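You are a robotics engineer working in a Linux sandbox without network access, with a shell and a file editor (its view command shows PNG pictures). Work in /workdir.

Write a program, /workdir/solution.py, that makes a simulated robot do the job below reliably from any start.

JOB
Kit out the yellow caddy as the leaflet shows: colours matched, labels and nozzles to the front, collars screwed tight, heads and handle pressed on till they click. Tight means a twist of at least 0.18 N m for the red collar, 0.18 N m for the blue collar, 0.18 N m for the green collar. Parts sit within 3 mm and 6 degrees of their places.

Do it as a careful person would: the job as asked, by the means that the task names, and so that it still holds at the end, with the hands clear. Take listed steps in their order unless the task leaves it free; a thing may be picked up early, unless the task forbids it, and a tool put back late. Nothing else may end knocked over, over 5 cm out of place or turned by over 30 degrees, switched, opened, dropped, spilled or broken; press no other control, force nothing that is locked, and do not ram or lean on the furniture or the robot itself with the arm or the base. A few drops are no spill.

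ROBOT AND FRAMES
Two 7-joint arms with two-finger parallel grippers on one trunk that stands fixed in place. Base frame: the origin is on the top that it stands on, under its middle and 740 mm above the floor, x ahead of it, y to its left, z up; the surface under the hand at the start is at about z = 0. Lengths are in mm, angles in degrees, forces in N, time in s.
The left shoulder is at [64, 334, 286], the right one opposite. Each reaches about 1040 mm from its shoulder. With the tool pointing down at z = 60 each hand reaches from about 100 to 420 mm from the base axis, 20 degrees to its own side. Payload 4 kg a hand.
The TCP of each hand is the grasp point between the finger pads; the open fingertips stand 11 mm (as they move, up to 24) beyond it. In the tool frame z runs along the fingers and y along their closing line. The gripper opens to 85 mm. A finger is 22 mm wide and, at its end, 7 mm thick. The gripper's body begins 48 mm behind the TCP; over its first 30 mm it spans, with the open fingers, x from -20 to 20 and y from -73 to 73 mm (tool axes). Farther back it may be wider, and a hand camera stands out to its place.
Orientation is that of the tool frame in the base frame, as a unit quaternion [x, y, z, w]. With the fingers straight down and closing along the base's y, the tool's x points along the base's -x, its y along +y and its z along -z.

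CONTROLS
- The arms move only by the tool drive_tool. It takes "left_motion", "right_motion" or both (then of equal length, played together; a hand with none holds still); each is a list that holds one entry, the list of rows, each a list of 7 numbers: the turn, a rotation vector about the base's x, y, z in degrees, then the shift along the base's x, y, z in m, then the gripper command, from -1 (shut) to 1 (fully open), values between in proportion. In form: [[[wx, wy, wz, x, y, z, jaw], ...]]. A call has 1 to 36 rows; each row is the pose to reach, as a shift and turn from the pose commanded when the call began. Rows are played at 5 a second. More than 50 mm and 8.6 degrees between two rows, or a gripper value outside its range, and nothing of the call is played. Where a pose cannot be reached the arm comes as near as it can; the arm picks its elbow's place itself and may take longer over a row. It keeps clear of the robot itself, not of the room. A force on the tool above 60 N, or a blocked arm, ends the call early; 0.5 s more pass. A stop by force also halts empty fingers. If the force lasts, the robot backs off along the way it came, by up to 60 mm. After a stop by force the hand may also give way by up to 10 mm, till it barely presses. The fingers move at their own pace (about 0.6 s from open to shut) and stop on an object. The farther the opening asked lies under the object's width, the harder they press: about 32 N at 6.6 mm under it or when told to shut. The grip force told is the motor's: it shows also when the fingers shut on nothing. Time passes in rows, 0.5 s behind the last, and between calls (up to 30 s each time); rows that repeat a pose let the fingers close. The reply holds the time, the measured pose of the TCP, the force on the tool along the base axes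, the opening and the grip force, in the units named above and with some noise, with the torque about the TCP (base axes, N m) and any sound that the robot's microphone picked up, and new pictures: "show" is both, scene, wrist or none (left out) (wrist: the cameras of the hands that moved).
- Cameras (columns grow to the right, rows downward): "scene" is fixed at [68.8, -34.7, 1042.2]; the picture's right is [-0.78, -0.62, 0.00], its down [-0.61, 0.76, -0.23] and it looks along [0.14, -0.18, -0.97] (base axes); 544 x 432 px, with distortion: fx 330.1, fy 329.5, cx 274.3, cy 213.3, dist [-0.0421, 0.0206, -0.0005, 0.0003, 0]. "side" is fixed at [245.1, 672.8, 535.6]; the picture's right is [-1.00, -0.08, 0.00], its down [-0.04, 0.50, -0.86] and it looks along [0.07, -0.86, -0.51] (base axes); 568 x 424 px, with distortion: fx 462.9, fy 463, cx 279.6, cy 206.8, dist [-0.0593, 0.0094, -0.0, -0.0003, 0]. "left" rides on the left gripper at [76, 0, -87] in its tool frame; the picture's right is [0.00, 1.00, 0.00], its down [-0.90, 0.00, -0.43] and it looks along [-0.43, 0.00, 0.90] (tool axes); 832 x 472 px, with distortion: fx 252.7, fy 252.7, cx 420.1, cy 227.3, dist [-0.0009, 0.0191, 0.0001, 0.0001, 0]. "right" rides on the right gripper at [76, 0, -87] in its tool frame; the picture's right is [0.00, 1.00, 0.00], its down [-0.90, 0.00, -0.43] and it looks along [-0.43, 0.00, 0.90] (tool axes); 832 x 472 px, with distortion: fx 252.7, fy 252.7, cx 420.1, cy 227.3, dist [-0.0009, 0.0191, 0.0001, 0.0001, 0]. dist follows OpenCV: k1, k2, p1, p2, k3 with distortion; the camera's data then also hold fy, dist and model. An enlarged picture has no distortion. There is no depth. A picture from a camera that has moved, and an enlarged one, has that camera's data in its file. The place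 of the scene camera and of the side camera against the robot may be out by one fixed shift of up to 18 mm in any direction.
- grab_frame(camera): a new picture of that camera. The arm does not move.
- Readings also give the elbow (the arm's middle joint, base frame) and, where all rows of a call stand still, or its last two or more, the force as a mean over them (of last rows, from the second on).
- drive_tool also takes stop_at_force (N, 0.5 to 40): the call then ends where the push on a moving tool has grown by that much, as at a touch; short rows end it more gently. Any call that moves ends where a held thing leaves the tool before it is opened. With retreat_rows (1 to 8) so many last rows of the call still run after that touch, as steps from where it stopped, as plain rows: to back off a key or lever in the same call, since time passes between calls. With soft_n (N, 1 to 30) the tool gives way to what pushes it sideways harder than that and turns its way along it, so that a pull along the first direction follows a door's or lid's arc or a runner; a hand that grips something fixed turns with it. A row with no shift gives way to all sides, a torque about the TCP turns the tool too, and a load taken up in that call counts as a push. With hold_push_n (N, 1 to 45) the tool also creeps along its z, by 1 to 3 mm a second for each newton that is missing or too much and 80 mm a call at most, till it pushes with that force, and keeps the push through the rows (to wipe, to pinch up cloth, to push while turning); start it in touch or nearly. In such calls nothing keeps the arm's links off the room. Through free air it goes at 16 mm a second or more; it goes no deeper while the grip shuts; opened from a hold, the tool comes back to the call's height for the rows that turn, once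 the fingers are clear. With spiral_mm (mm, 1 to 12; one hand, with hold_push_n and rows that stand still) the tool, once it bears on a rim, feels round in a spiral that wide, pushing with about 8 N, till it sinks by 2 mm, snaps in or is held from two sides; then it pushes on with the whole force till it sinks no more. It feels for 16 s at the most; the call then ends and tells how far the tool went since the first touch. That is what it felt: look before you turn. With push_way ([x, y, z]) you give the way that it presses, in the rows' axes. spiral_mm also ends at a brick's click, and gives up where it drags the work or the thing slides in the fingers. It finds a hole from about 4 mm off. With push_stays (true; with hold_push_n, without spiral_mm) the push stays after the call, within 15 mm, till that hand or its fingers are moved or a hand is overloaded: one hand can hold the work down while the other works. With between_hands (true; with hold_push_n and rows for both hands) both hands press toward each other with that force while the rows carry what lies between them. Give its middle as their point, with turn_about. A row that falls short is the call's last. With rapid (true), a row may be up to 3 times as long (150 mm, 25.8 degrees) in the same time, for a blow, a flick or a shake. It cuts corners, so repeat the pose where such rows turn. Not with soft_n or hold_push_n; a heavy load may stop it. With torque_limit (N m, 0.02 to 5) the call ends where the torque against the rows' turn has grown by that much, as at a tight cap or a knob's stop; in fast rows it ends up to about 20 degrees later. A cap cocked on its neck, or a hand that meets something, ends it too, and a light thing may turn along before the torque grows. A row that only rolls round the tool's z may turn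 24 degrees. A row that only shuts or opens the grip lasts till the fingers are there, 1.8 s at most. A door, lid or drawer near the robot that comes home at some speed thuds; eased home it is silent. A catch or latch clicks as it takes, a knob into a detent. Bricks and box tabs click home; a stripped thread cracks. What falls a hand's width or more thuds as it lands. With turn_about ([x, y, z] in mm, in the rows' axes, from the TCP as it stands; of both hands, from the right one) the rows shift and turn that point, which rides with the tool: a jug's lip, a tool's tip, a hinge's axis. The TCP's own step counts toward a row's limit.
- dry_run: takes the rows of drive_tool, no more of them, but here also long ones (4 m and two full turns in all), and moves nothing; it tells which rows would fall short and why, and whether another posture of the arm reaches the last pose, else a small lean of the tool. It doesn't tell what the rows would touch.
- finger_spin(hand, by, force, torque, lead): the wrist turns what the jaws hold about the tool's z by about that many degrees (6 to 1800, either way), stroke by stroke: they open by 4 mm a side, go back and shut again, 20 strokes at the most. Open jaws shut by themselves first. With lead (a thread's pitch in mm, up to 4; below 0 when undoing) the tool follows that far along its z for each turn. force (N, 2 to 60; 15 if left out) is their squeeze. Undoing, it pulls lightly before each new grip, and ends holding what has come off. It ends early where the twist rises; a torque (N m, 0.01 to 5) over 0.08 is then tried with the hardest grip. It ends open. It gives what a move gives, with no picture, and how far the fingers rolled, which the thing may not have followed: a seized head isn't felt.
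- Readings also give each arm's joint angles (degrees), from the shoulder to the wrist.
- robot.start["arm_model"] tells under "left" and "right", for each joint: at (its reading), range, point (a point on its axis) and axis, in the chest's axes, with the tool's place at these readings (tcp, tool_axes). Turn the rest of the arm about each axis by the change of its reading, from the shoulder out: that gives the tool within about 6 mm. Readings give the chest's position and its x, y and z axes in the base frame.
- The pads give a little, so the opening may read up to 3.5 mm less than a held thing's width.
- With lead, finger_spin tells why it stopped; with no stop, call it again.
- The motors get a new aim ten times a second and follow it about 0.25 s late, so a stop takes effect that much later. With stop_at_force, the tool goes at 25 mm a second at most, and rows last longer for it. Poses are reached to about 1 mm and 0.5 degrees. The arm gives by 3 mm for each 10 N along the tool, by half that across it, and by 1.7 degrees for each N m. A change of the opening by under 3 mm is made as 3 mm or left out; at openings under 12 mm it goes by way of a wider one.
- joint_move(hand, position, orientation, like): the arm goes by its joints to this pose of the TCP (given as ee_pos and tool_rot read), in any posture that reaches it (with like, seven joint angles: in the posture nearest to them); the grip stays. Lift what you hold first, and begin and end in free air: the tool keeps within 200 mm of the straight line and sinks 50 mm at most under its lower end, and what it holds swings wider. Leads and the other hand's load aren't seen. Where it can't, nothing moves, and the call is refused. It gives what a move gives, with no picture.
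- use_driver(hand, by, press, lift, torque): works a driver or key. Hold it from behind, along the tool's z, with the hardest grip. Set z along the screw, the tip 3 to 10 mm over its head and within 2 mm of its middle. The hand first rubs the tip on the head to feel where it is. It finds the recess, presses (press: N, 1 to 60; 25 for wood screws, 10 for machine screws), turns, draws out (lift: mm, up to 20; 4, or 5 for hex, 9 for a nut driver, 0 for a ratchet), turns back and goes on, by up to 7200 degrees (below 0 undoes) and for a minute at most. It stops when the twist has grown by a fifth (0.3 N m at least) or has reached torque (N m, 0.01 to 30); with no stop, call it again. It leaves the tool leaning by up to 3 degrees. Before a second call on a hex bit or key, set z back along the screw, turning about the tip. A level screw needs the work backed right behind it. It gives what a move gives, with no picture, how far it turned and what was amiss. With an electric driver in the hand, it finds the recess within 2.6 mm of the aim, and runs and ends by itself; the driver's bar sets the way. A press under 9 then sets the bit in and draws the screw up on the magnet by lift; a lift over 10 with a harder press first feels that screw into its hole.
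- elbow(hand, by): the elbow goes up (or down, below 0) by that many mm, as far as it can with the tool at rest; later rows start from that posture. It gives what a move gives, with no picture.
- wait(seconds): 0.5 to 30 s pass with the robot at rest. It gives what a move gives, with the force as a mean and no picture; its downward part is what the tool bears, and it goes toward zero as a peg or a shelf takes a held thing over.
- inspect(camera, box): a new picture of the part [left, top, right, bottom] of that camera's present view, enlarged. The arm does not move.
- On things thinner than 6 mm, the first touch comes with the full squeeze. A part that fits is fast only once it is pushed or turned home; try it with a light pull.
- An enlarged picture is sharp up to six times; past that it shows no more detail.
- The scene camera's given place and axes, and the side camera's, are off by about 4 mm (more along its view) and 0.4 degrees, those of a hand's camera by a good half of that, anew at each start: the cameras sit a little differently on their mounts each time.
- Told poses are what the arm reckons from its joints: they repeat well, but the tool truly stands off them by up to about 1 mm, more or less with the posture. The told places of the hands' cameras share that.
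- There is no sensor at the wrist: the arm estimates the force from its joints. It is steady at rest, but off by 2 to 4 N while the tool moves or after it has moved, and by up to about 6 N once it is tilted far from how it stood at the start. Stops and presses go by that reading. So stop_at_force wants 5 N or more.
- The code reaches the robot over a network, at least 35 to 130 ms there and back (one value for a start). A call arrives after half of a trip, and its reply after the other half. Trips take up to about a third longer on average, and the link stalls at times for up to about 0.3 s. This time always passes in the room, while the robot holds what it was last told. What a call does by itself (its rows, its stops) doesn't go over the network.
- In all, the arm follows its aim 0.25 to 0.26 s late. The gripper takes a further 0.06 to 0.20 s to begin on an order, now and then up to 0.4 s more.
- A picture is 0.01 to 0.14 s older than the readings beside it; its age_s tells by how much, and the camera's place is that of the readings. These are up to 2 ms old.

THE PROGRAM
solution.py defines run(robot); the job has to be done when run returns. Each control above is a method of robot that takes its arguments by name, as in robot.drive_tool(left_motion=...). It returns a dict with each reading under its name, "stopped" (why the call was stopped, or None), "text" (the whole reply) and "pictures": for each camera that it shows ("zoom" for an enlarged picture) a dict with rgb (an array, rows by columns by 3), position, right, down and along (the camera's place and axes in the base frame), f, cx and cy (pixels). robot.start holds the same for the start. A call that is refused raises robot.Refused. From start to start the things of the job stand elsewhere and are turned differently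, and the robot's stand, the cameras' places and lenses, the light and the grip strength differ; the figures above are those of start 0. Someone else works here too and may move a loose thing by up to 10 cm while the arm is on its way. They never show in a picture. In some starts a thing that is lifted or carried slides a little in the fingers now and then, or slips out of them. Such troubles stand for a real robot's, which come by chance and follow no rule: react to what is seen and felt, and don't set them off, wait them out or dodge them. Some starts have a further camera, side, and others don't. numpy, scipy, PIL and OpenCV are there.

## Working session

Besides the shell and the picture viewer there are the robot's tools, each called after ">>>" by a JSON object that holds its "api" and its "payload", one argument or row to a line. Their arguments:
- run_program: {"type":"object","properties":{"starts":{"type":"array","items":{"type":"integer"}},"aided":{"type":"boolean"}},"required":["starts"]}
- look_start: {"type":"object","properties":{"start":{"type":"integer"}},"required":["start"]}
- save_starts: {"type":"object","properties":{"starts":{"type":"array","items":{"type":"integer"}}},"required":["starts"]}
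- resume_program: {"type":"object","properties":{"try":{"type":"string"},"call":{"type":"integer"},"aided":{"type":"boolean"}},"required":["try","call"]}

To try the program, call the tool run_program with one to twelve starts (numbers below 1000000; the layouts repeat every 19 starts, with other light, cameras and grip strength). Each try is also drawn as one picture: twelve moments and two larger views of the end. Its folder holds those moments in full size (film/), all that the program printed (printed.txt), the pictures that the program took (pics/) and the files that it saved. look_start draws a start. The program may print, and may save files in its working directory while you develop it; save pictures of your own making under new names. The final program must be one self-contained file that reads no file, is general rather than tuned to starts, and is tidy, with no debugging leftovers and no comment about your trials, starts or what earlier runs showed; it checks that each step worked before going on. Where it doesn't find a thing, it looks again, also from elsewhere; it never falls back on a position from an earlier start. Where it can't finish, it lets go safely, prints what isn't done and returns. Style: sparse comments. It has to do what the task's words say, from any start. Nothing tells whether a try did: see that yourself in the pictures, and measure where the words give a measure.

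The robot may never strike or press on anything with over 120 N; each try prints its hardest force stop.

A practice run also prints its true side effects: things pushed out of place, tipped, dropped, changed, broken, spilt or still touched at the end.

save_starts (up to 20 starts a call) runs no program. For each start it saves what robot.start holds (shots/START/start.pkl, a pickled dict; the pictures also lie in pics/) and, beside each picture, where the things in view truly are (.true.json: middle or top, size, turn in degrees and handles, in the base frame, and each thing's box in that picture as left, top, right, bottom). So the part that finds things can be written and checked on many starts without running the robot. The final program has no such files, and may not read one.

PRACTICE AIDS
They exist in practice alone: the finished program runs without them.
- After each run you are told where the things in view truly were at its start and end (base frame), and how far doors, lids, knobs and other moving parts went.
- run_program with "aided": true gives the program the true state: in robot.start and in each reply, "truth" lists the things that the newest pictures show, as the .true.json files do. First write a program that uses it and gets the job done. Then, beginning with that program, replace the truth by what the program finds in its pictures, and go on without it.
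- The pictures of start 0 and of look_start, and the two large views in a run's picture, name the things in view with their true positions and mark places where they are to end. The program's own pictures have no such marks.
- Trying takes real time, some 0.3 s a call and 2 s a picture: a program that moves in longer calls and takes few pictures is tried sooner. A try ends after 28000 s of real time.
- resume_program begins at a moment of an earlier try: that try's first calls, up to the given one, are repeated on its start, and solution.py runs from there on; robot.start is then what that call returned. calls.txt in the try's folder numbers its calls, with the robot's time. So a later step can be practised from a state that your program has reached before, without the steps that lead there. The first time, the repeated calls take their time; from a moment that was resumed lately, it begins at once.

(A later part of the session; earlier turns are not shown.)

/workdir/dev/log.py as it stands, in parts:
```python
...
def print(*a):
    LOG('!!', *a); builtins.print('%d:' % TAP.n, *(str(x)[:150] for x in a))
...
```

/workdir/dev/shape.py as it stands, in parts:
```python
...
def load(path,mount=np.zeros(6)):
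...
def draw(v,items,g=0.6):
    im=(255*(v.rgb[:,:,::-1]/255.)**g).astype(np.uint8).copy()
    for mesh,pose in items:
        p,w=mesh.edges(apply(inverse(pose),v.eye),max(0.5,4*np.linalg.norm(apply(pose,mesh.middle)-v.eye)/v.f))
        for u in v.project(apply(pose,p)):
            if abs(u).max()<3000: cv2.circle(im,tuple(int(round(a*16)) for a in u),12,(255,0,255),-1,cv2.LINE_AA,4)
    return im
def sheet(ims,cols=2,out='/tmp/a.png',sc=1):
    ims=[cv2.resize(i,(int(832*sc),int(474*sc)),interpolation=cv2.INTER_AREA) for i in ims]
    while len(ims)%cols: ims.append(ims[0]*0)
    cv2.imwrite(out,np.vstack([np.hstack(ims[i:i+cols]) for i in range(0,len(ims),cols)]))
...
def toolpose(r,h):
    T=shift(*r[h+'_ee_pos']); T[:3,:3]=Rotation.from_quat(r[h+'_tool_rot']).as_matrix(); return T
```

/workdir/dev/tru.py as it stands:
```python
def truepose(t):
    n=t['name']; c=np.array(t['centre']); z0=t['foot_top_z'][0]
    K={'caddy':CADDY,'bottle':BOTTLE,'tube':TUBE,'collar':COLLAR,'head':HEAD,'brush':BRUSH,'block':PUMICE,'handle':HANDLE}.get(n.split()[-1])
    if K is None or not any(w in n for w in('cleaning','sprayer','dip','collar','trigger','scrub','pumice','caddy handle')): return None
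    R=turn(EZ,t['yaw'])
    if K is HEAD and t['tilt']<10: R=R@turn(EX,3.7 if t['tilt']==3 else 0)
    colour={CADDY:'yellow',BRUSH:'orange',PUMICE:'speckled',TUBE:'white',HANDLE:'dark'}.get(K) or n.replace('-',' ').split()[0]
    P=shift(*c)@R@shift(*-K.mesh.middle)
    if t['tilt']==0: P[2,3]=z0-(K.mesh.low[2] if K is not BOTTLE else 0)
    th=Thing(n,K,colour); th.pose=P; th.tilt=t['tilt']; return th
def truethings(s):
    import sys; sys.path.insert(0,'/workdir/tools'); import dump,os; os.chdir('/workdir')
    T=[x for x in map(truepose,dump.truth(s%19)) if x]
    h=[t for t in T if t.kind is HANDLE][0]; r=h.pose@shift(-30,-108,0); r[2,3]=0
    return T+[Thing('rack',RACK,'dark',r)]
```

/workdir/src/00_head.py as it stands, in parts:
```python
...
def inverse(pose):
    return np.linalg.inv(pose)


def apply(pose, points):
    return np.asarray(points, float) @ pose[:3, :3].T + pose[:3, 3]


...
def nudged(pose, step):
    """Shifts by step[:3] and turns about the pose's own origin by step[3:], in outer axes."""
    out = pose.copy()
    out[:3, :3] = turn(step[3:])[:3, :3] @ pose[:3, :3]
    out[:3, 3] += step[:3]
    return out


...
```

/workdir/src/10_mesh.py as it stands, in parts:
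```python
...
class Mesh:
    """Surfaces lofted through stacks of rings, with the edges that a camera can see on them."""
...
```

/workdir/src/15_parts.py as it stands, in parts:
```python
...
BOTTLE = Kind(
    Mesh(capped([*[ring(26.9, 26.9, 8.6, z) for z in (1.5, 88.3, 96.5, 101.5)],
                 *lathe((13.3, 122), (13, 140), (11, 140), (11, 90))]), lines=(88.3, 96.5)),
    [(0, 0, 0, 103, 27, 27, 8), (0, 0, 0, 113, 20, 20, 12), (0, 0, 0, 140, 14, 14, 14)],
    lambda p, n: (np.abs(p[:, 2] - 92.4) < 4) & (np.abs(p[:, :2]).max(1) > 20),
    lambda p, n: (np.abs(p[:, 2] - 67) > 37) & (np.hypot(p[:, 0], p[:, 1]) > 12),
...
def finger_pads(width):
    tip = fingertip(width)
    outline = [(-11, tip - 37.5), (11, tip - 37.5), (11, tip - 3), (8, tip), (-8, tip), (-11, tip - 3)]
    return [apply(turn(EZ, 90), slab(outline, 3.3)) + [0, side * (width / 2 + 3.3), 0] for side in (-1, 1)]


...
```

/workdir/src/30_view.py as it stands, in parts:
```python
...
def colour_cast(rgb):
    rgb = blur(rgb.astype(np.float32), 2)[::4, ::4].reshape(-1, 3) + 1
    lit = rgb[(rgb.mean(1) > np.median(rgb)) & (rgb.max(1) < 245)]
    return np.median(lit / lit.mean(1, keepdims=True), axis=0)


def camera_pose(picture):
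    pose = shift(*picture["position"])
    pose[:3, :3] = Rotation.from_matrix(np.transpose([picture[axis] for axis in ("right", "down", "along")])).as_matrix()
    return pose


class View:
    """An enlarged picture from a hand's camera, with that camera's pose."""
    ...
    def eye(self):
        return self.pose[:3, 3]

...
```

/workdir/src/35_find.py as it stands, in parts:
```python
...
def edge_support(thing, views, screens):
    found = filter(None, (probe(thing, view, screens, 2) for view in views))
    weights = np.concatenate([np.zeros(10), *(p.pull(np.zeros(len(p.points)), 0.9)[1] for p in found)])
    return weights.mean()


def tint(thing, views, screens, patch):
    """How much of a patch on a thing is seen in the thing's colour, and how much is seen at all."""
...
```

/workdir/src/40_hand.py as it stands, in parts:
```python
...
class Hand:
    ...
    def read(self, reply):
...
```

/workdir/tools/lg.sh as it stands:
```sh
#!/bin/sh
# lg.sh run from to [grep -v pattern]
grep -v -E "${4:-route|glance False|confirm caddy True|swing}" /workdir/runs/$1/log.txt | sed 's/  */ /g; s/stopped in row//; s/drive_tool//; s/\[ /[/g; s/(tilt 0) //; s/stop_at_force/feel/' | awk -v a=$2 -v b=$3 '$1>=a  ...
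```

```bash
cd /workdir && tools/lg.sh 011_start6 30 110 'route|swing' | head -60; echo; tools/lg.sh 011_start17 30 110 'route|swing' | head -50
```

```text
36 spot caddy True at [237.6 -14.6 28.5] yaw 6 lean 0.0 ERR [-1.4 -0.6 -0.5] 0.6 sup 0.48 cpu 6
36 spot red head True at [252.5 -321.7 43.7] yaw -84 lean 5.1 ERR [-1.5 -1.7 -2.3] 0.7 (tilt 3) sup 0.53 cpu 5
36 spot blue head True at [241.2 -192.7 46.6] yaw -86 lean 3.7 ERR [-0.8 0.3 0.6] -1.5 (tilt 3) sup 0.62 cpu 6
36 spot green head True at [246.9 -257.2 44.3] yaw -84 lean 4.7 ERR [-1.1 -1.2 -1.7] 0.5 (tilt 3) sup 0.60 cpu 6
36 spot parts tray True at [277.8 -254.5 68.7] yaw -85 lean 0.0 sup 0.53
36 spot red collar True at [175.6 -263.9 18.6] yaw 0 lean 0.0 ERR [-0.4 -0.9 -0.4] -0.0 sup 0.63
36 spot blue collar True at [181.8 -327.9 18.6] yaw -0 lean 0.0 ERR [-0.2 -0.9 -0.4] -0.0 sup 0.62
36 spot green collar True at [169.3 -200. 18.6] yaw 0 lean 0.0 ERR [-0.7 -1. -0.4] -0.0 sup 0.61
36 spot red bottle True at [310. 277.4 70.8] yaw -64 lean 0.0 ERR [-1. 0.4 0.8] -0.4 sup 0.63 cpu 3
36 spot blue bottle True at [365.8 150.5 70.8] yaw 23 lean 0.0 ERR [-1.2 -0.5 0.8] -0.8 sup 0.65 cpu 3
36 spot green bottle True at [448.1 364.6 70.8] yaw 36 lean 0.0 ERR [-0.9 -0.4 0.8] -89.7 sup 0.60 cpu 4
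36 spot brush True at [85.1 164.5 58.9] yaw -0 lean 0.0 ERR [-1.9 0.5 -0.1] -0.0 sup 0.63 cpu 4
36 spot pumice block True at [243.7 149.5 37.5] yaw 63 lean 0.0 ERR [-1.3 -0.5 -0.5] -0.4 sup 0.66 cpu 4
36 spot red dip tube True at [322.4 -249. 88.5] yaw -85 lean 0.0 ERR [-0.6 0. 0.5] 0.0 sup 0.67
36 spot blue dip tube True at [316.4 -185.1 88.4] yaw -85 lean 0.0 ERR [-0.6 0.9 0.4] 0.0 sup 0.63
36 spot green dip tube True at [328.6 -312.7 88.5] yaw -85 lean 0.0 ERR [-0.4 0.3 0.5] 0.0 sup 0.62
36 spot handle True at [388. -273. 124.9] yaw -84 lean 0.0 ERR [0. 0. -0.1] 0.7 sup 0.64
36 survey [-0.14, -0.17, 6.43, -0.05, 0.02, -0.27] [1.3, -4.35, -5.63, -0.02, 0.02, 0.02]['red bottle', 'blue bottle'] cpu 59
36 transfer red bottle left (310 277 97|-64 0) w 54.0/70.0 c 0
38 glance False sup 0.85
40 confirm red bottle True at [310.3 277.4 70.8] yaw -64 lean 0.0 ERR [-0.7 0.4 0.8] 0.2 sup 0.72
42 .  {'feel': 12} left [310.2, 277.9, 96.2] F [3.6, 1.0, 0.1] w 70.3 []
43 take red bottle w 54.0 q [7. 16.8 -5.2 137.4 3.1 26.1 49.3]
46 check_hold red bottle at [149.2 -59.8 141.9] yaw 5 lean 0.3 ERR [-0.8 0.2 0.9] -0.6 sup 0.88 [-0.2 -0.1 0. 0.3 -0. -0.1]
47 confirm caddy True at [239. -14.2 28.5] yaw 5 lean 0.0 ERR [-0. -0.2 -0.5] 0.0 sup 0.69
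51 .  {'feel': 7} left [150.4, -60.1, 108.3] F [0.8, -1.2, 0.3] w 54.0 [' 9 (left hand): FORCE']
56 confirm caddy True at [238.3 -14.3 28.5] yaw 5 lean 0.0 ERR [-0.7 -0.3 -0.5] -0.1 sup 0.66
56 inspect red bottle False lost sup 0.66
56 install ======== red bottle done=False
65 spot red bottle True at [151. -60.6 82.4] yaw 5 lean 0.1 ERR [0. 0.4 0.4] -0.3 sup 0.76
65 transfer red bottle right (151 -61 108|95 0) w 54.0/70.0 c 0
67 glance False sup 0.76
69 confirm red bottle True at [151.3 -60.4 82.4] yaw 5 lean 0.1 ERR [0.3 0.6 0.4] 0.0 sup 0.67
71 .  {'feel': 12} right [151.4, -60.2, 108.3] F [-0.1, -1.0, 2.3] w 70.1 []
72 take red bottle w 54.0 q [47.4 19.9 -29.2 131.4 17.9 32.3 5. ]
75 check_hold red bottle at [149.9 -59.9 143.4] yaw 4 lean 0.5 ERR [-0.1 0.1 1.4] 0.4 sup 0.90 [-0.1 -0.1 -0.9 0. -0.1 0. ]
76 confirm caddy True at [239.7 -14.4 28.5] yaw 5 lean 0.0 ERR [0.7 -0.4 -0.5] 0.4 sup 0.69
80 .  {'feel': 7} right [151.4, -59.2, 108.6] F [-1.4, -1.0, 3.1] w 54.0 [' 9 (right hand): FORCE']
85 confirm caddy True at [239.4 -14.4 28.5] yaw 6 lean 0.0 ERR [0.4 -0.4 -0.5] 0.5 sup 0.65
85 inspect red bottle True at [151.5 -59.3 83.8] yaw 5 lean 0.2 ERR [-0.5 0.7 1.8] 0.4 sup 0.72
85 install ======== red bottle done=True cpu 3
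85 transfer blue bottle left (366 151 97|-67 0) w 54.0/70.0 c 0
94 spot blue bottle False at [365.9 150.6 70.8] yaw 23 lean 0.0 ERR [-1.1 -0.4 0.8] -0.6 (tilt 0)
94 glance False sup 0.73
96 confirm blue bottle True at [365.7 150.7 70.8] yaw 23 lean 0.0 ERR [-1.3 -0.3 0.8] -0.6 sup 0.59
98 .  {'feel': 12} left [365.6, 150.1, 95.4] F [0.3, -1.3, 1.4] w 70.3 []
102 take blue bottle w 54.0 q [28.8 25. -1.9 121. 1.6 33.9 34.6]
105 check_hold blue bottle at [243. -51.9 139.3] yaw 5 lean 0.4 ERR [-1. 1.1 0.3] 0.5 sup 0.88 [-0.3 0. 3.3 0. -0.1 -0. ]
106 confirm caddy True at [238.7 -14.4 28.5] yaw 5 lean 0.0 ERR [-0.3 -0.4 -0.5] 0.4 sup 0.72
110 .  {'feel': 7} left [242.7, -51.3, 111.9] F [-0.4, -1.4, 0.6] w 54.0 [' 9 (left hand): FORCE']

36 spot caddy True at [286.9 57.9 28.5] yaw -92 lean 0.0 ERR [-1.1 -0.1 -0.5] 0.2 sup 0.60 cpu 6
36 spot red head False lost sup 0.27 cpu 5
36 spot blue head True at [284.4 -170.1 46.6] yaw -113 lean 3.7 ERR [0.4 0.9 0.6] 0.5 (tilt 3) sup 0.71 cpu 5
36 spot green head True at [259.1 -228.6 46.6] yaw -114 lean 3.7 ERR [0.1 0.4 0.6] -0.1 (tilt 3) sup 0.70 cpu 6
36 spot parts tray True at [286.9 -242. 68.7] yaw -113 lean 0.0 sup 0.63
36 spot red collar True at [192.3 -200.6 18.6] yaw -0 lean 0.0 ERR [-0.7 0.4 -0.4] -0.0 sup 0.81
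36 spot blue collar True at [166.5 -259.2 17.1] yaw 0 lean 1.9 ERR [-0.5 -0.2 -1.9] -0.0 sup 0.75
36 spot green collar True at [217.8 -141.9 18.6] yaw -0 lean 0.0 ERR [-0.2 0.1 -0.4] -0.0 sup 0.75
36 spot red bottle True at [368.9 307.4 70.8] yaw -85 lean 0.0 ERR [-1.1 0.4 0.8] 0.1 sup 0.68 cpu 4
36 spot blue bottle True at [438. 191.3 70.8] yaw 10 lean 0.0 ERR [-1. 0.3 0.8] -0.0 sup 0.68 cpu 3
36 spot green bottle True at [251.5 444.9 70.8] yaw 12 lean 0.0 ERR [-1.5 -0.1 0.8] -90.5 sup 0.67 cpu 4
36 spot brush True at [426. -4.6 58.9] yaw 0 lean 0.0 ERR [0. 0.4 -0.1] 0.0 sup 0.69 cpu 5
36 spot pumice block True at [141.2 115.6 37.5] yaw 111 lean 0.0 ERR [3.2 0.6 -0.5] 33.0 sup 0.40 cpu 5
36 spot red dip tube True at [328.4 -259.3 88.5] yaw -113 lean 0.0 ERR [0.4 0.7 0.5] 0.0 sup 0.77
36 spot blue dip tube True at [353.8 -200.7 88.5] yaw -113 lean 0.0 ERR [-0.2 0.3 0.5] 0.0 sup 0.73
36 spot green dip tube True at [302.9 -317.9 88.5] yaw -113 lean 0.0 ERR [-0.1 0.1 0.5] 0.0 sup 0.73
36 spot handle True at [374.2 -312.1 124.9] yaw -113 lean 0.0 ERR [0.2 -0.1 -0.1] 0.6 sup 0.64
36 survey [0.99, 1.21, 0.55, 0.02, 0.33, -0.19] [0.75, -0.06, 1.31, -0.06, 0.06, 0.0]['red bottle', 'blue bottle'] cpu 60
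36 transfer red bottle left (369 307 97|5 0) w 54.0/70.0 c 0
38 glance False sup 0.79
40 confirm red bottle True at [368.9 307.4 70.8] yaw -85 lean 0.0 ERR [-1.1 0.4 0.8] 0.2 sup 0.75
42 .  {'feel': 12} left [369.6, 307.6, 96.9] F [-1.1, -0.6, -1.4] w 70.4 []
43 take red bottle w 54.1 q [2.7 21.2 -1.5 128.6 1. 30.2 -10.3]
46 check_hold red bottle at [251.7 150.7 142.1] yaw -92 lean 0.4 ERR [-1.3 0.7 0.1] -0.0 sup 0.85 [0.1 0. 0. 0.1 -0.1 0. ]
47 confirm caddy True at [286.1 58.4 28.5] yaw -92 lean 0.1 ERR [-1.9 0.4 -0.5] 0.2 sup 0.73
51 .  {'feel': 7} left [252.8, 151.2, 108.7] F [0.3, -3.6, 1.1] w 54.1 [' 9 (left hand): FORCE']
56 confirm caddy True at [286.5 58.2 28.5] yaw -92 lean 0.0 ERR [-1.5 0.2 -0.5] 0.2 sup 0.68
56 inspect red bottle False lost sup 0.68
56 install ======== red bottle done=False
65 spot red bottle True at [252.8 150.9 83.7] yaw -2 lean 0.1 ERR [-0.2 -0.1 1.7] 90.3 sup 0.81
67 confirm red bottle True at [252.7 150.6 83.7] yaw -2 lean 0.1 ERR [-0.3 -0.4 1.7] 90.2 sup 0.37
70 confirm red bottle True at [253.1 151.3 83.7] yaw -2 lean 0.1 ERR [0.1 0.3 1.7] 89.5 sup 0.76
73 confirm red bottle True at [252.6 151.3 83.7] yaw -2 lean 0.1 ERR [-0.4 0.3 1.7] 90.3 sup 0.80
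73 transfer red bottle right (253 151 109|178 0) w 54.0/70.0 c 0
75 glance False sup 0.80
77 confirm red bottle True at [252.9 150.7 83.7] yaw -92 lean 0.1 ERR [-0.1 -0.3 1.7] 0.2 sup 0.80
79 .  {'feel': 12} right [252.1, 150.8, 110.1] F [0.5, -0.3, 1.2] w 70.0 []
81 take red bottle w 54.1 q [67.1 39.5 -1.2 88. 0.5 52.2 109.7]
84 check_hold red bottle at [252.8 151.5 142.8] yaw -92 lean 0.3 ERR [-0.2 0.5 1.8] 0.1 sup 0.89 [-0.1 -0.1 -0.6 0.3 -0.1 -0.1]
85 confirm caddy True at [288.3 58.1 28.5] yaw -91 lean 0.0 ERR [0.3 0.1 -0.5] 0.6 sup 0.68
88 .  {'feel': 7} right [253.8, 151.0, 110.0] F [1.2, 0.0, 4.1] w 54.1 [' 9 (right hand): FORCE']
93 confirm caddy True at [288.5 57.9 28.5] yaw -92 lean 0.0 ERR [0.5 -0.1 -0.5] 0.2 sup 0.68
93 inspect red bottle True at [253.5 150.5 83.8] yaw -91 lean 0.1 ERR [0.5 0.5 1.8] -0.2 sup 0.81
93 install ======== red bottle done=True cpu 3
93 transfer blue bottle left (438 191 97|10 0) w 54.0/70.0 c 0
97 glance False sup 0.78
99 confirm blue bottle True at [438. 191.2 70.8] yaw 10 lean 0.0 ERR [-1. 0.2 0.8] 0.4 sup 0.77
101 .  {'feel': 12} left [437.6, 191.1, 96.3] F [0.4, -3.1, -1.5] w 70.0 []
102 take blue bottle w 54.1 q [21.2 29.5 1.5 112. -0.9 38.7 -29.7]
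106 check_hold blue bottle at [251.6 58.6 142.2] yaw -92 lean 0.1 ERR [-0.4 0.6 0.2] 0.1 sup 0.88 [0.1 -0.1 0.3 -0.2 -0. 0. ]
```

```bash
cd /workdir && cat > dev/rv.py <<'EOF'
# views(run, calls) -> {call: View with .truth,.hand}; mounts taken from the run's log
exec(open('/workdir/dev/shape.py').read())
import re,ast
def mounts(run):
    l=[l for l in open(f'/workdir/runs/{run}/log.txt') if ' survey ' in l][0]
    m=re.findall(r'\[[-\d., ]+\]',l); return dict(zip(('left','right'),[nudged(np.eye(4),np.array(ast.literal_eval(x))) for x in m[:2]]))
def iviews(run,calls=None):
    f=open(f'/workdir/runs/{run}/replies.pkl','rb'); M=mounts(run); i=-1; cast={}; lens={}; w={}
    while calls is None or i<max(calls):
        i+=1
        try: n,kw,r=pickle.load(f)
        except EOFError: return
        if not isinstance(r,dict): continue
        for h in M:
            if h+'_width' in r: w[h]=r[h+'_width']
            if i==0:
                p=r['pictures'][h]; cast[h]=colour_cast(cv2.imdecode(p['rgb'],1)); lens[h]=inverse(toolpose(r,h))@camera_pose(p)
        if n=='inspect' and (calls is None or i in calls):
            h=kw['camera']; p=r['pictures']['zoom']; p['rgb']=cv2.imdecode(p['rgb'],1)
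            v=View(p,camera_pose(p)@inverse(lens[h]),w[h],M[h],cast[h]); v.truth=r.get('truth'); v.hand=h; v.n=i
            yield v
def views(run,calls): return {v.n:v for v in iviews(run,calls)}
def true(v): return [x for x in map(truepose,v.truth or []) if x]
EOF
cat > /tmp/q.py <<'EOF'
exec(open('/workdir/dev/rv.py').read())
V=views('011_start6',[40,55,56,84,85,46]); ims=[]
for n,v in V.items():
    T=[t for t in true(v) if t.kind is BOTTLE and t.colour=='red']
    for t in T: print(n,t.name,tint(t,[v],[],t.kind.tinted),tint(t,[v],[],t.kind.plain),edge_support(t,[v],[]))
    ims.append(draw(v,[(t.kind.mesh,t.pose) for t in T]))
sheet(ims)
EOF
export OMP_NUM_THREADS=1 OPENBLAS_NUM_THREADS=1; python3 /tmp/q.py
```

```text
40 red-banded sprayer bottle (np.float64(0.02192356800915122), np.float64(0.02562154083910489)) (np.float64(0.0), np.float64(0.0977776299264168)) 0.6665655791487618
46 red-banded sprayer bottle (np.float64(0.06507450604289963), np.float64(0.06926521392318102)) (np.float64(0.0), np.float64(0.08204995279290321)) 0.7367625651209978
55 red-banded sprayer bottle (np.float64(0.004201151313708717), np.float64(0.02822121625518688)) (np.float64(0.0), np.float64(0.09857484154356705)) 0.7111060191216766
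56 red-banded sprayer bottle (np.float64(0.008970776792945579), np.float64(0.02822160847922825)) (np.float64(0.0), np.float64(0.09857502302382447)) 0.6449430277872983
84 red-banded sprayer bottle (np.float64(0.01557943256427683), np.float64(0.0356117701926066)) (np.float64(0.0), np.float64(0.10286320315162194)) 0.6915996802021706
85 red-banded sprayer bottle (np.float64(0.024534447131799694), np.float64(0.03561116546147559)) (np.float64(0.0), np.float64(0.10286297121113201)) 0.6660268097772695
```

View /tmp/a.png

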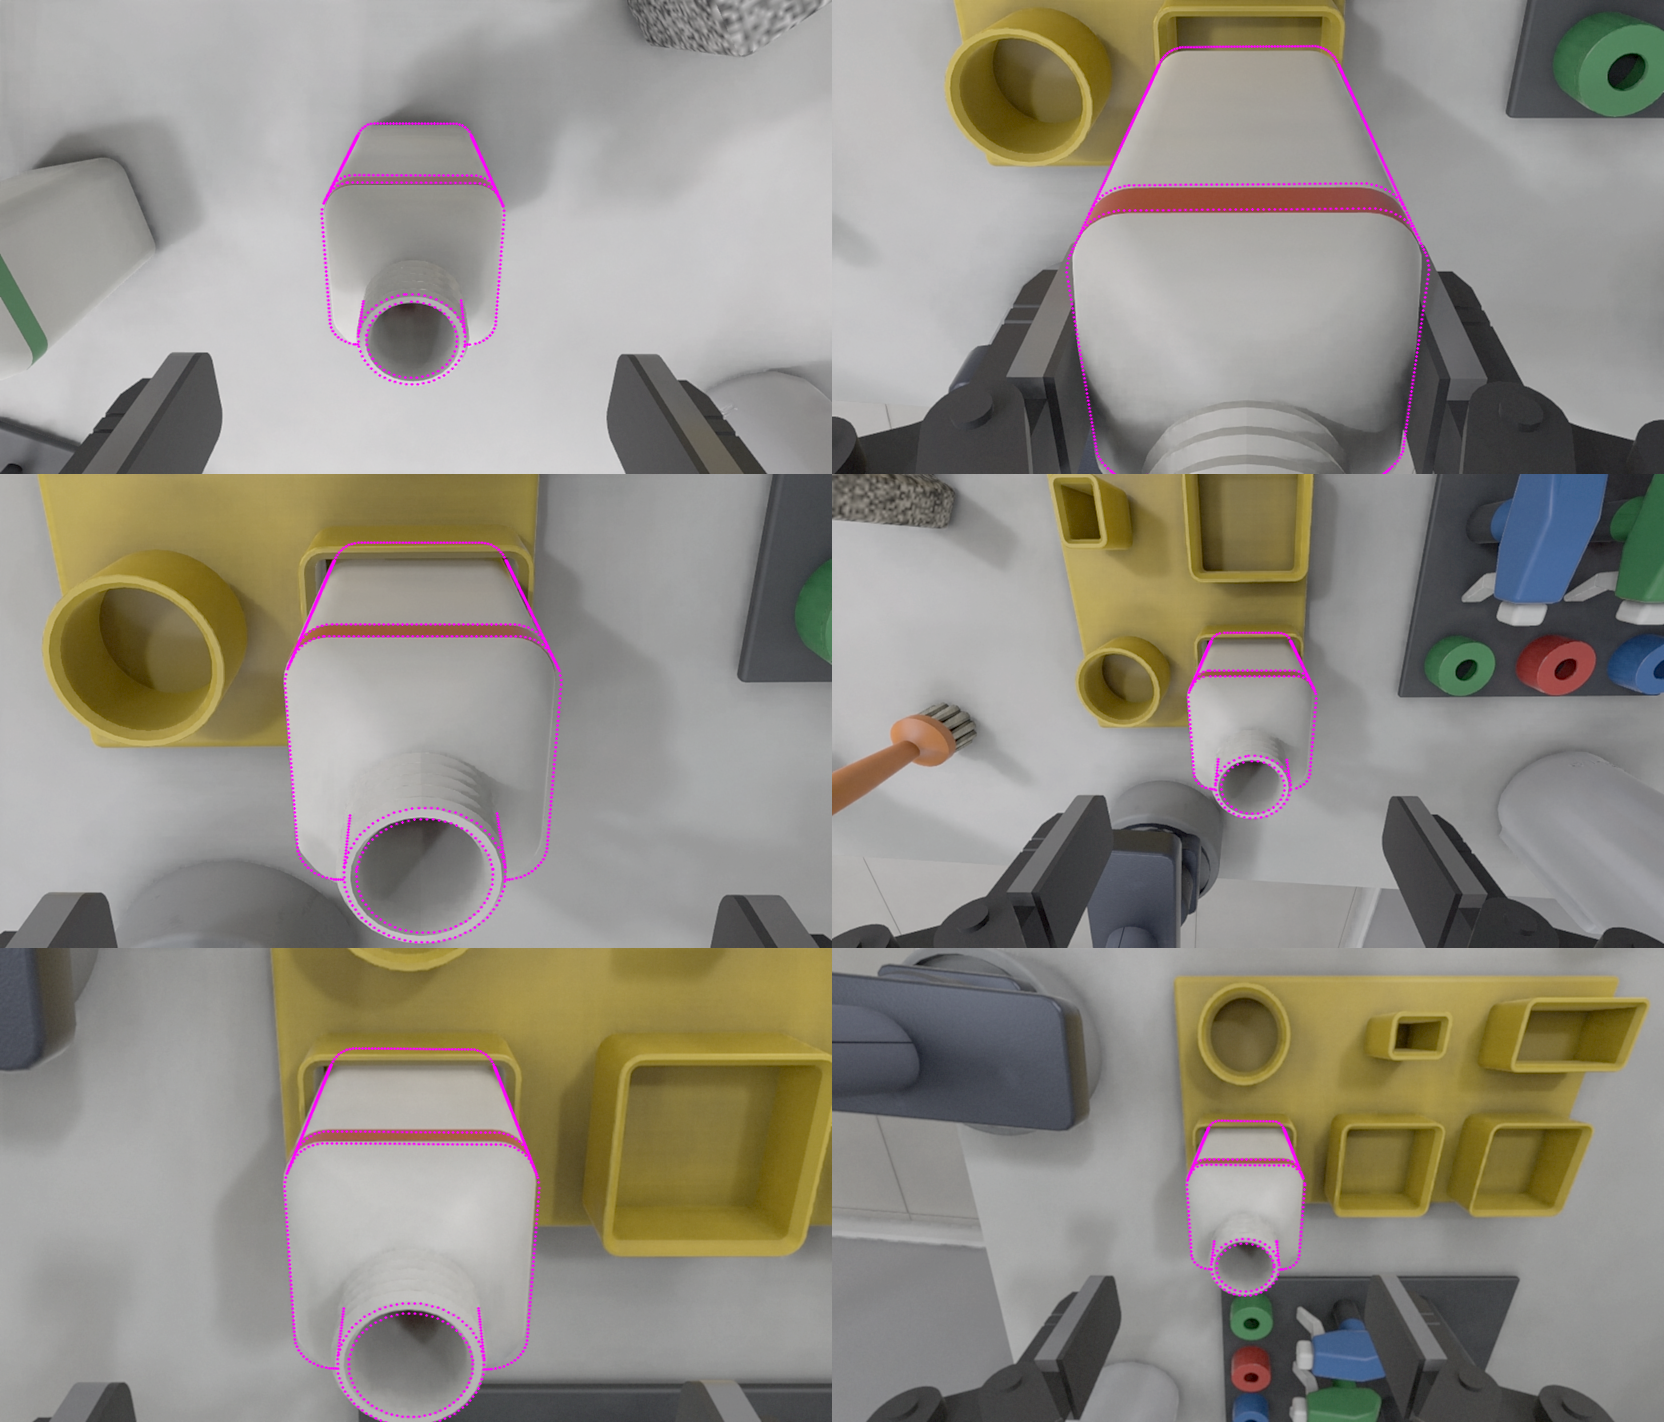

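```bash
cd /workdir && grep -E "check_hold|inspect|confirm (red|blue|green|brush|pum|hand)" runs/011_start9/log.txt | sed 's/  */ /g; s/\[ /[/g; s/(tilt 0) //; s/at \[[^]]*\]//' | awk '{$2="";print}' | cut -c1-120 | grep -v "confirm.*bottle" | head -70
```

```text
48  check_hold red bottle yaw -90 lean 1.3 ERR [0. 0.7 2.5] -0.3 sup 0.89 [-0.1 0.1 -1.6 -0.2 -1.2 0.1]
58  inspect red bottle True yaw -92 lean 0.2 ERR [-0.3 -0.2 1.2] -0.6 sup 0.68
77  check_hold blue bottle yaw -91 lean 0.4 ERR [0.3 -0.7 2.3] -0.3 sup 0.91 [0.5 0.2 -1.4 0.1 -0.3 0. ]
87  inspect blue bottle True yaw -90 lean 0.1 ERR [-0.1 -1. 1. ] 0.1 sup 0.82
108  check_hold green bottle yaw -90 lean 0.2 ERR [0. -0.1 0.6] 0.1 sup 0.86 [0.2 0.2 0.1 -0.2 -0.2 0. ]
116  inspect green bottle True yaw -90 lean 0.0 ERR [0. -0.4 1.1] -0.2 sup 0.85
122  confirm red dip tube True yaw -93 lean 0.0 ERR [-0.4 0.2 0.5] -0.0 sup 0.76
128  check_hold red dip tube yaw -60 lean 0.5 ERR [-1.1 0.2 -0.6] -0.0 sup 0.55 [-0.5 0.1 1.2 -0. -0.1 -0. ]
138  inspect red dip tube True yaw -90 lean 0.2 ERR [-0.6 -0.1 -1.2] -0.0 sup 0.69
144  confirm blue dip tube True yaw -103 lean 0.0 ERR [-0.4 -0.2 0.5] 0.0 sup 0.80
150  check_hold blue dip tube yaw -75 lean 0.6 ERR [0.7 -0.7 -10.4] 0.0 sup 0.32 [1.6 -0.1 10.3 -0. -0.5 -0. ]
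153  check_hold blue dip tube yaw -75 lean 0.5 ERR [1.7 -3.5 -23.8] 0.0 sup 0.42 [2.9 -0.1 14.3 -0.1 -0.5 -0. ]
156  check_hold blue dip tube yaw -75 lean 1.0 ERR [3.4 -6.1 -19.8] 0.0 (tilt 1) sup 0.42 [1.3 -0. -4.6 0. 0.7 -0. ]
165  inspect blue dip tube True yaw -90 lean 0.1 ERR [0.3 -0.5 0.7] -0.0 sup 0.69
171  confirm green dip tube True yaw -97 lean 0.0 ERR [-0. 0.2 0.5] -0.0 sup 0.73
177  check_hold green dip tube yaw -75 lean 0.3 ERR [-0.5 -0.3 -0.2] -0.0 sup 0.79 [-0.2 0. 0.5 -0.1 -0.3 -0. ]
187  inspect green dip tube True yaw -90 lean 0.0 ERR [-0.4 -0.7 -1.7] -0.0 sup 0.70
196  confirm red collar True yaw -3 lean 0.0 ERR [0.2 -0.3 -0.3] -0.0 sup 0.83
202  check_hold red collar yaw -0 lean 1.3 ERR [1.2 -0.1 -1.4] -0.0 sup 0.81 [-0.9 0. 1.9 -0. 1.3 -0. ]
203  confirm red dip tube True yaw -90 lean 0.1 ERR [0.4 -0.4 -1.2] -0.0 sup 0.73
211  inspect red collar True yaw -90 lean 0.4 ERR [0.7 0.6 -1.4] -0.0 sup 0.89
217  confirm blue collar True yaw 1 lean 0.0 ERR [0.3 -0.3 -0.3] 0.0 sup 0.83
223  check_hold blue collar yaw 0 lean 1.3 ERR [0.9 -0.1 -1.3] 0.0 (tilt 1) sup 0.80 [-1. 0.1 1.8 -0. 1.3 0. ]
224  confirm blue dip tube True yaw -90 lean 0.1 ERR [-0.2 -0.4 0.7] -0.0 sup 0.73
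232  inspect blue collar True yaw -90 lean 0.3 ERR [0.6 0.6 -1.2] 0.0 sup 0.87
240  confirm green collar True yaw -8 lean 0.0 ERR [-0.2 -0.4 -0.3] -0.0 sup 0.80
248  check_hold green collar yaw -0 lean 1.1 ERR [-1.4 -0.3 -2. ] -0.0 sup 0.78 [-1.7 0.2 1.8 0.1 1.1 -0. ]
249  confirm green dip tube True yaw -90 lean 0.1 ERR [-0.3 0.1 -1.7] -0.0 sup 0.73
258  inspect green collar True yaw -90 lean 0.3 ERR [-0.9 -0.1 -1.8] -0.0 sup 0.86
264  confirm red head True yaw -92 lean 3.7 ERR [-0.5 -0.1 0.6] 0.3 (tilt 3) sup 0.83
274  check_hold red head yaw -90 lean 0.5 ERR [-0.6 -0. -0.5] -0.0 (tilt 1) sup 0.79 [-0.5 0.1 1.9 0. -0.4 0.1]
275  confirm red collar True yaw -90 lean 0.4 ERR [-1. -0.6 -1.4] -0.0 sup 0.87
285  inspect red head True yaw -90 lean 0.2 ERR [0.6 -0.3 -0.6] -0.1 (tilt 2) sup 0.85
289  confirm blue head True yaw -90 lean 3.7 ERR [-12.7 0.4 0.6] 1.6 (tilt 3) sup 0.49
291  confirm blue head True yaw -90 lean 3.7 ERR [-11.4 -0.4 0.6] 1.6 (tilt 3) sup 0.49
297  check_hold blue head yaw -91 lean 0.4 ERR [-0.4 -0.7 -1.8] 0.5 (tilt 1) sup 0.78 [11.3 0.3 2.7 -0. -0.3 0.4]
298  confirm blue collar True yaw -90 lean 0.3 ERR [-1.5 -0.1 -1.2] 0.0 sup 0.80
300  check_hold blue head yaw -90 lean 0.9 ERR [-0.2 -0.5 -0.7] 0.8 (tilt 1) sup 0.79 [0.4 -0. -0.6 0. 0.7 0.2]
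301  confirm blue collar True yaw -90 lean 0.3 ERR [-1.4 -0.2 -1.2] 0.0 sup 0.86
312  inspect blue head True yaw -90 lean 0.6 ERR [0.8 -0.1 0.4] -0.4 (tilt 1) sup 0.83
316  confirm green head True yaw -92 lean 3.7 ERR [-0.8 -0.2 0.6] 0.2 (tilt 3) sup 0.81
318  confirm green head True yaw -92 lean 3.7 ERR [0. 0.1 0.6] 0.2 (tilt 3) sup 0.81
324  check_hold green head yaw -90 lean 0.9 ERR [0.7 -0.1 0.1] -0.0 (tilt 1) sup 0.79 [-0.7 0.2 0.5 -0. 0.7 0.1]
325  confirm green collar True yaw -90 lean 0.3 ERR [-0.9 -0.4 -1.8] -0.0 sup 0.88
335  inspect green head True yaw -90 lean 0.1 ERR [-0.8 -0. -1.1] -0.1 (tilt 2) sup 0.80
339  confirm brush True yaw 5 lean 0.0 ERR [0.6 0.3 -0.1] 0.0 sup 0.82
345  check_hold brush yaw -75 lean 0.3 ERR [0.4 -0.5 1.3] 0.0 sup 0.78 [0.5 0. -1. -0.4 -0.2 0. ]
355  inspect brush True yaw -90 lean 0.1 ERR [0.5 -0.6 1.2] 0.0 sup 0.79
360  confirm pumice block True yaw 92 lean 0.0 ERR [-0.6 -0.8 -0.5] -1.0 sup 0.79
366  check_hold pumice block yaw 90 lean 0.4 ERR [0. -0.8 -0.3] 0.2 sup 0.81 [0.2 0.1 0.1 -0.1 -0.6 0. ]
376  inspect pumice block True yaw -90 lean 0.2 ERR [0.4 -0.6 0.3] 0.4 sup 0.77
382  confirm handle True yaw -92 lean 0.0 ERR [-0.3 -0. 0. ] 0.2 sup 0.62
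391  check_hold handle yaw -90 lean 5.5 ERR [-1. 9.6 -0.1] 0.1 sup 0.76 [0.4 -0.1 0.4 0.3 5.3 -0.2]
395  check_hold handle yaw 89 lean 4.2 ERR [-0. -2.2 0.3] 0.0 (tilt 6) sup 0.79 [-0.7 0.1 -0.6 -0.3 -4. 0.1]
410  confirm handle True yaw 89 lean 0.4 ERR [0.5 0.5 0.5] 0.0 sup 0.79
424  confirm handle True yaw 90 lean 0.9 ERR [0.4 0.8 -12.4] 0.7 sup 0.51
442  confirm handle True yaw 88 lean 0.9 ERR [-0.3 5.5 -32.7] -0.5 sup 0.54
444  confirm handle True yaw 89 lean 0.9 ERR [0.5 3.9 -32.7] 0.2 sup 0.56
458  confirm handle True yaw 89 lean 0.8 ERR [-1.9 3. -32.9] 0.3 sup 0.56
473  confirm handle True yaw 89 lean 0.8 ERR [-1.3 4.9 -33.7] 0.4 sup 0.55
491  confirm handle True yaw 90 lean 0.9 ERR [-1.5 3.3 -34.4] -0.4 sup 0.53
506  inspect handle True yaw -91 lean 0.4 ERR [-0.4 -0.9 -0.3] 0.4 sup 0.75
508  confirm handle True yaw -91 lean 0.4 ERR [-0.1 -1.3 -0.3] 0.3 sup 0.81
519  inspect handle True yaw -91 lean 0.4 ERR [-0.4 0.3 0.1] 0.4 sup 0.78
```

```bash
cd /workdir && cat > /tmp/q.py <<'EOF'
exec(open('/workdir/dev/rv.py').read())
V=views('011_start9',[128,150,153,202,274,366]); ims=[]
for n,v in V.items():
    T=sorted(true(v),key=lambda t:np.linalg.norm(apply(t.pose,t.kind.grips[0][0] if t.kind.grips else [0,0,0])-v.tool[:3,3]))[:1]
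    for t in T: print(n,t.name,t.tilt,np.array(tint(t,[v],[],t.kind.tinted)),np.array(tint(t,[v],[],t.kind.plain)),edge_support(t,[v],[]),(inverse(v.tool)@t.pose)[:3,3],v.width)
    ims.append(draw(v,[(t.kind.mesh,t.pose) for t in T]+[(Mesh(*finger_pads(v.width)),v.tool)]))
sheet(ims)
EOF
export OMP_NUM_THREADS=1 OPENBLAS_NUM_THREADS=1; python3 /tmp/q.py
```

```text
128 dip tube 0 [0.04 0.06] [0. 0.] 0.6700824367281377 [ 0.36 -0.08 30.09] 11.7
150 dip tube 0 [0.02 0.06] [0. 0.] 0.7284008292301964 [-0.11  0.01 29.55] 12.1
153 dip tube 0 [0.02 0.06] [0. 0.] 0.7281372445211335 [-0.05 -0.52 29.5 ] 12.1
202 red collar 0 [0.17 0.18] [0. 0.] 0.6534622650268019 [ 0.53  0.73 26.21] 35.9
274 red trigger head 1 [0.1 0.1] [0.   0.01] 0.7807605888663026 [ 0.58  0.15 38.92] 24.2
366 pumice block 0 [0.15 0.15] [0. 0.] 0.741016186243831 [ 8.19 -0.54 62.72] 55.4
```

View /tmp/a.png

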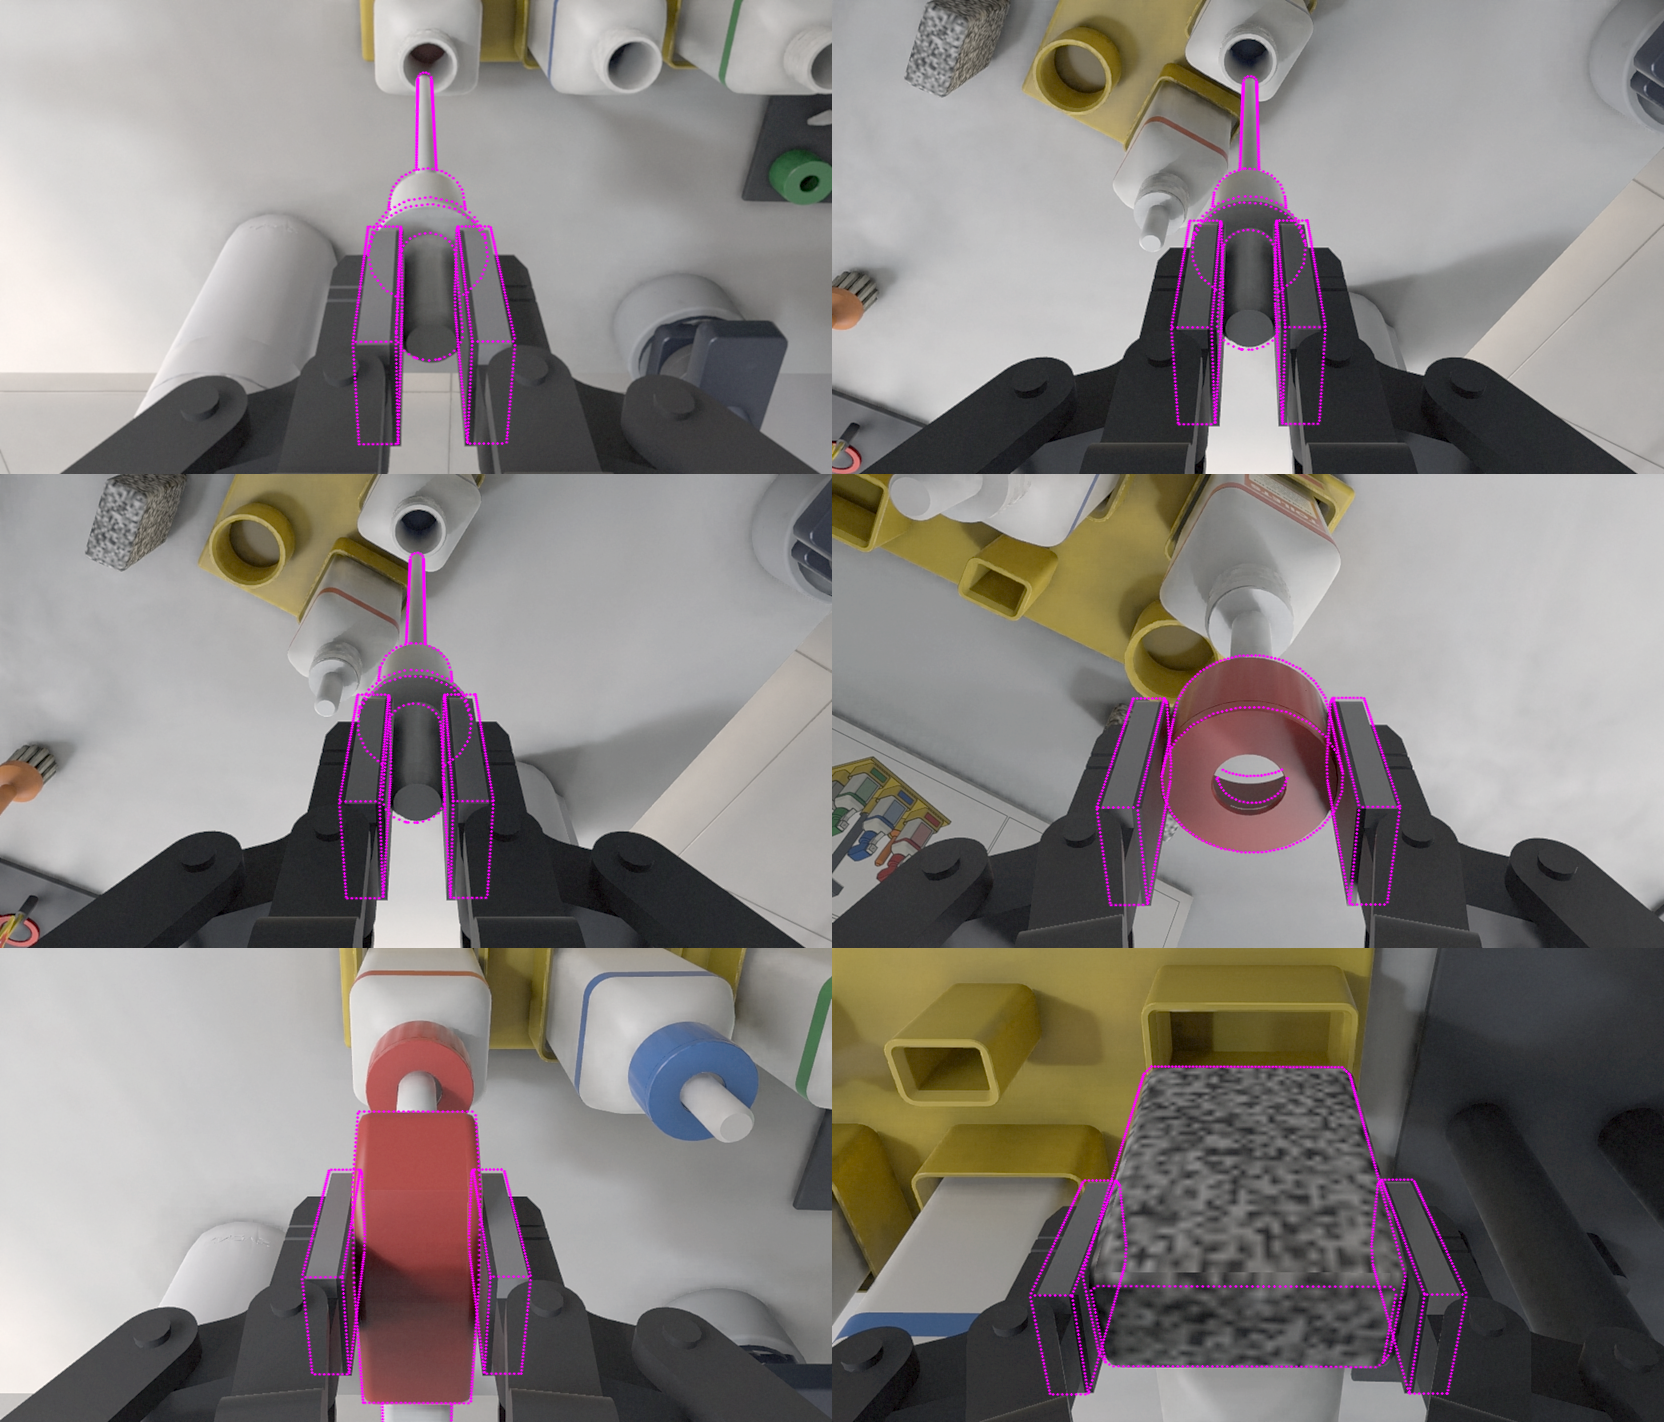

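```bash
cd /workdir && cat > /tmp/q.py <<'EOF'
exec(open('/workdir/dev/rv.py').read())
V=views('011_start9',[196,210,284,264,354,382]); ims=[]
seen=set()
for n,v in V.items():
    for t in v.truth:
        k=t['name'].split()[-1]
        if k not in seen: seen.add(k); print({a:b for a,b in t.items() if a not in('box',)})
    T=sorted(true(v),key=lambda t:np.linalg.norm(apply(t.pose,t.kind.grips[0][0] if t.kind.grips else [0,0,0])-v.tool[:3,3]))[:1]
    ims.append(draw(v,[(t.kind.mesh,t.pose) for t in T]))
sheet(ims)
EOF
export OMP_NUM_THREADS=1 OPENBLAS_NUM_THREADS=1; python3 /tmp/q.py | cut -c1-330
```

```text
{'name': 'cleaning caddy', 'centre': [305.0, 120.0, 29.0], 'size': [270.0, 150.0, 57.0], 'yaw': -90.0, 'tilt': 0, 'foot_top_z': [0.0, 57.0]}
{'name': 'red-banded sprayer bottle', 'centre': [268.0, 212.0, 82.0], 'size': [54.0, 54.0, 140.0], 'yaw': -91.0, 'tilt': 0, 'foot_top_z': [12.0, 152.0]}
{'name': 'dip tube', 'centre': [267.0, 120.0, 103.0], 'size': [26.0, 26.0, 158.0], 'yaw': -58.0, 'tilt': 0, 'foot_top_z': [24.0, 182.0]}
{'name': 'scrubbing brush', 'centre': [438.0, 497.0, 59.0], 'size': [38.0, 38.0, 118.0], 'yaw': -73.0, 'tilt': 0, 'foot_top_z': [0.0, 118.0]}
{'name': 'pumice block', 'centre': [421.0, 227.0, 38.0], 'size': [55.0, 26.0, 75.0], 'yaw': -87.0, 'tilt': 0, 'foot_top_z': [0.0, 75.0]}
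{'name': 'red collar', 'centre': [144.0, -126.0, 19.0], 'size': [36.0, 36.0, 21.0], 'yaw': -92.0, 'tilt': 0, 'foot_top_z': [8.0, 29.0]}
{'name': 'red trigger head', 'centre': [215.0, -193.0, 46.0], 'size': [24.0, 74.0, 62.0], 'yaw': -92.0, 'tilt': 3, 'foot_top_z': [13.0, 79.0]}
{'name': 'caddy handle', 'centre': [354.0, -163.0, 125.0], 'size': [100.0, 20.0, 234.0], 'yaw': -92.0, 'tilt': 0, 'foot_top_z': [8.0, 242.0]}
```

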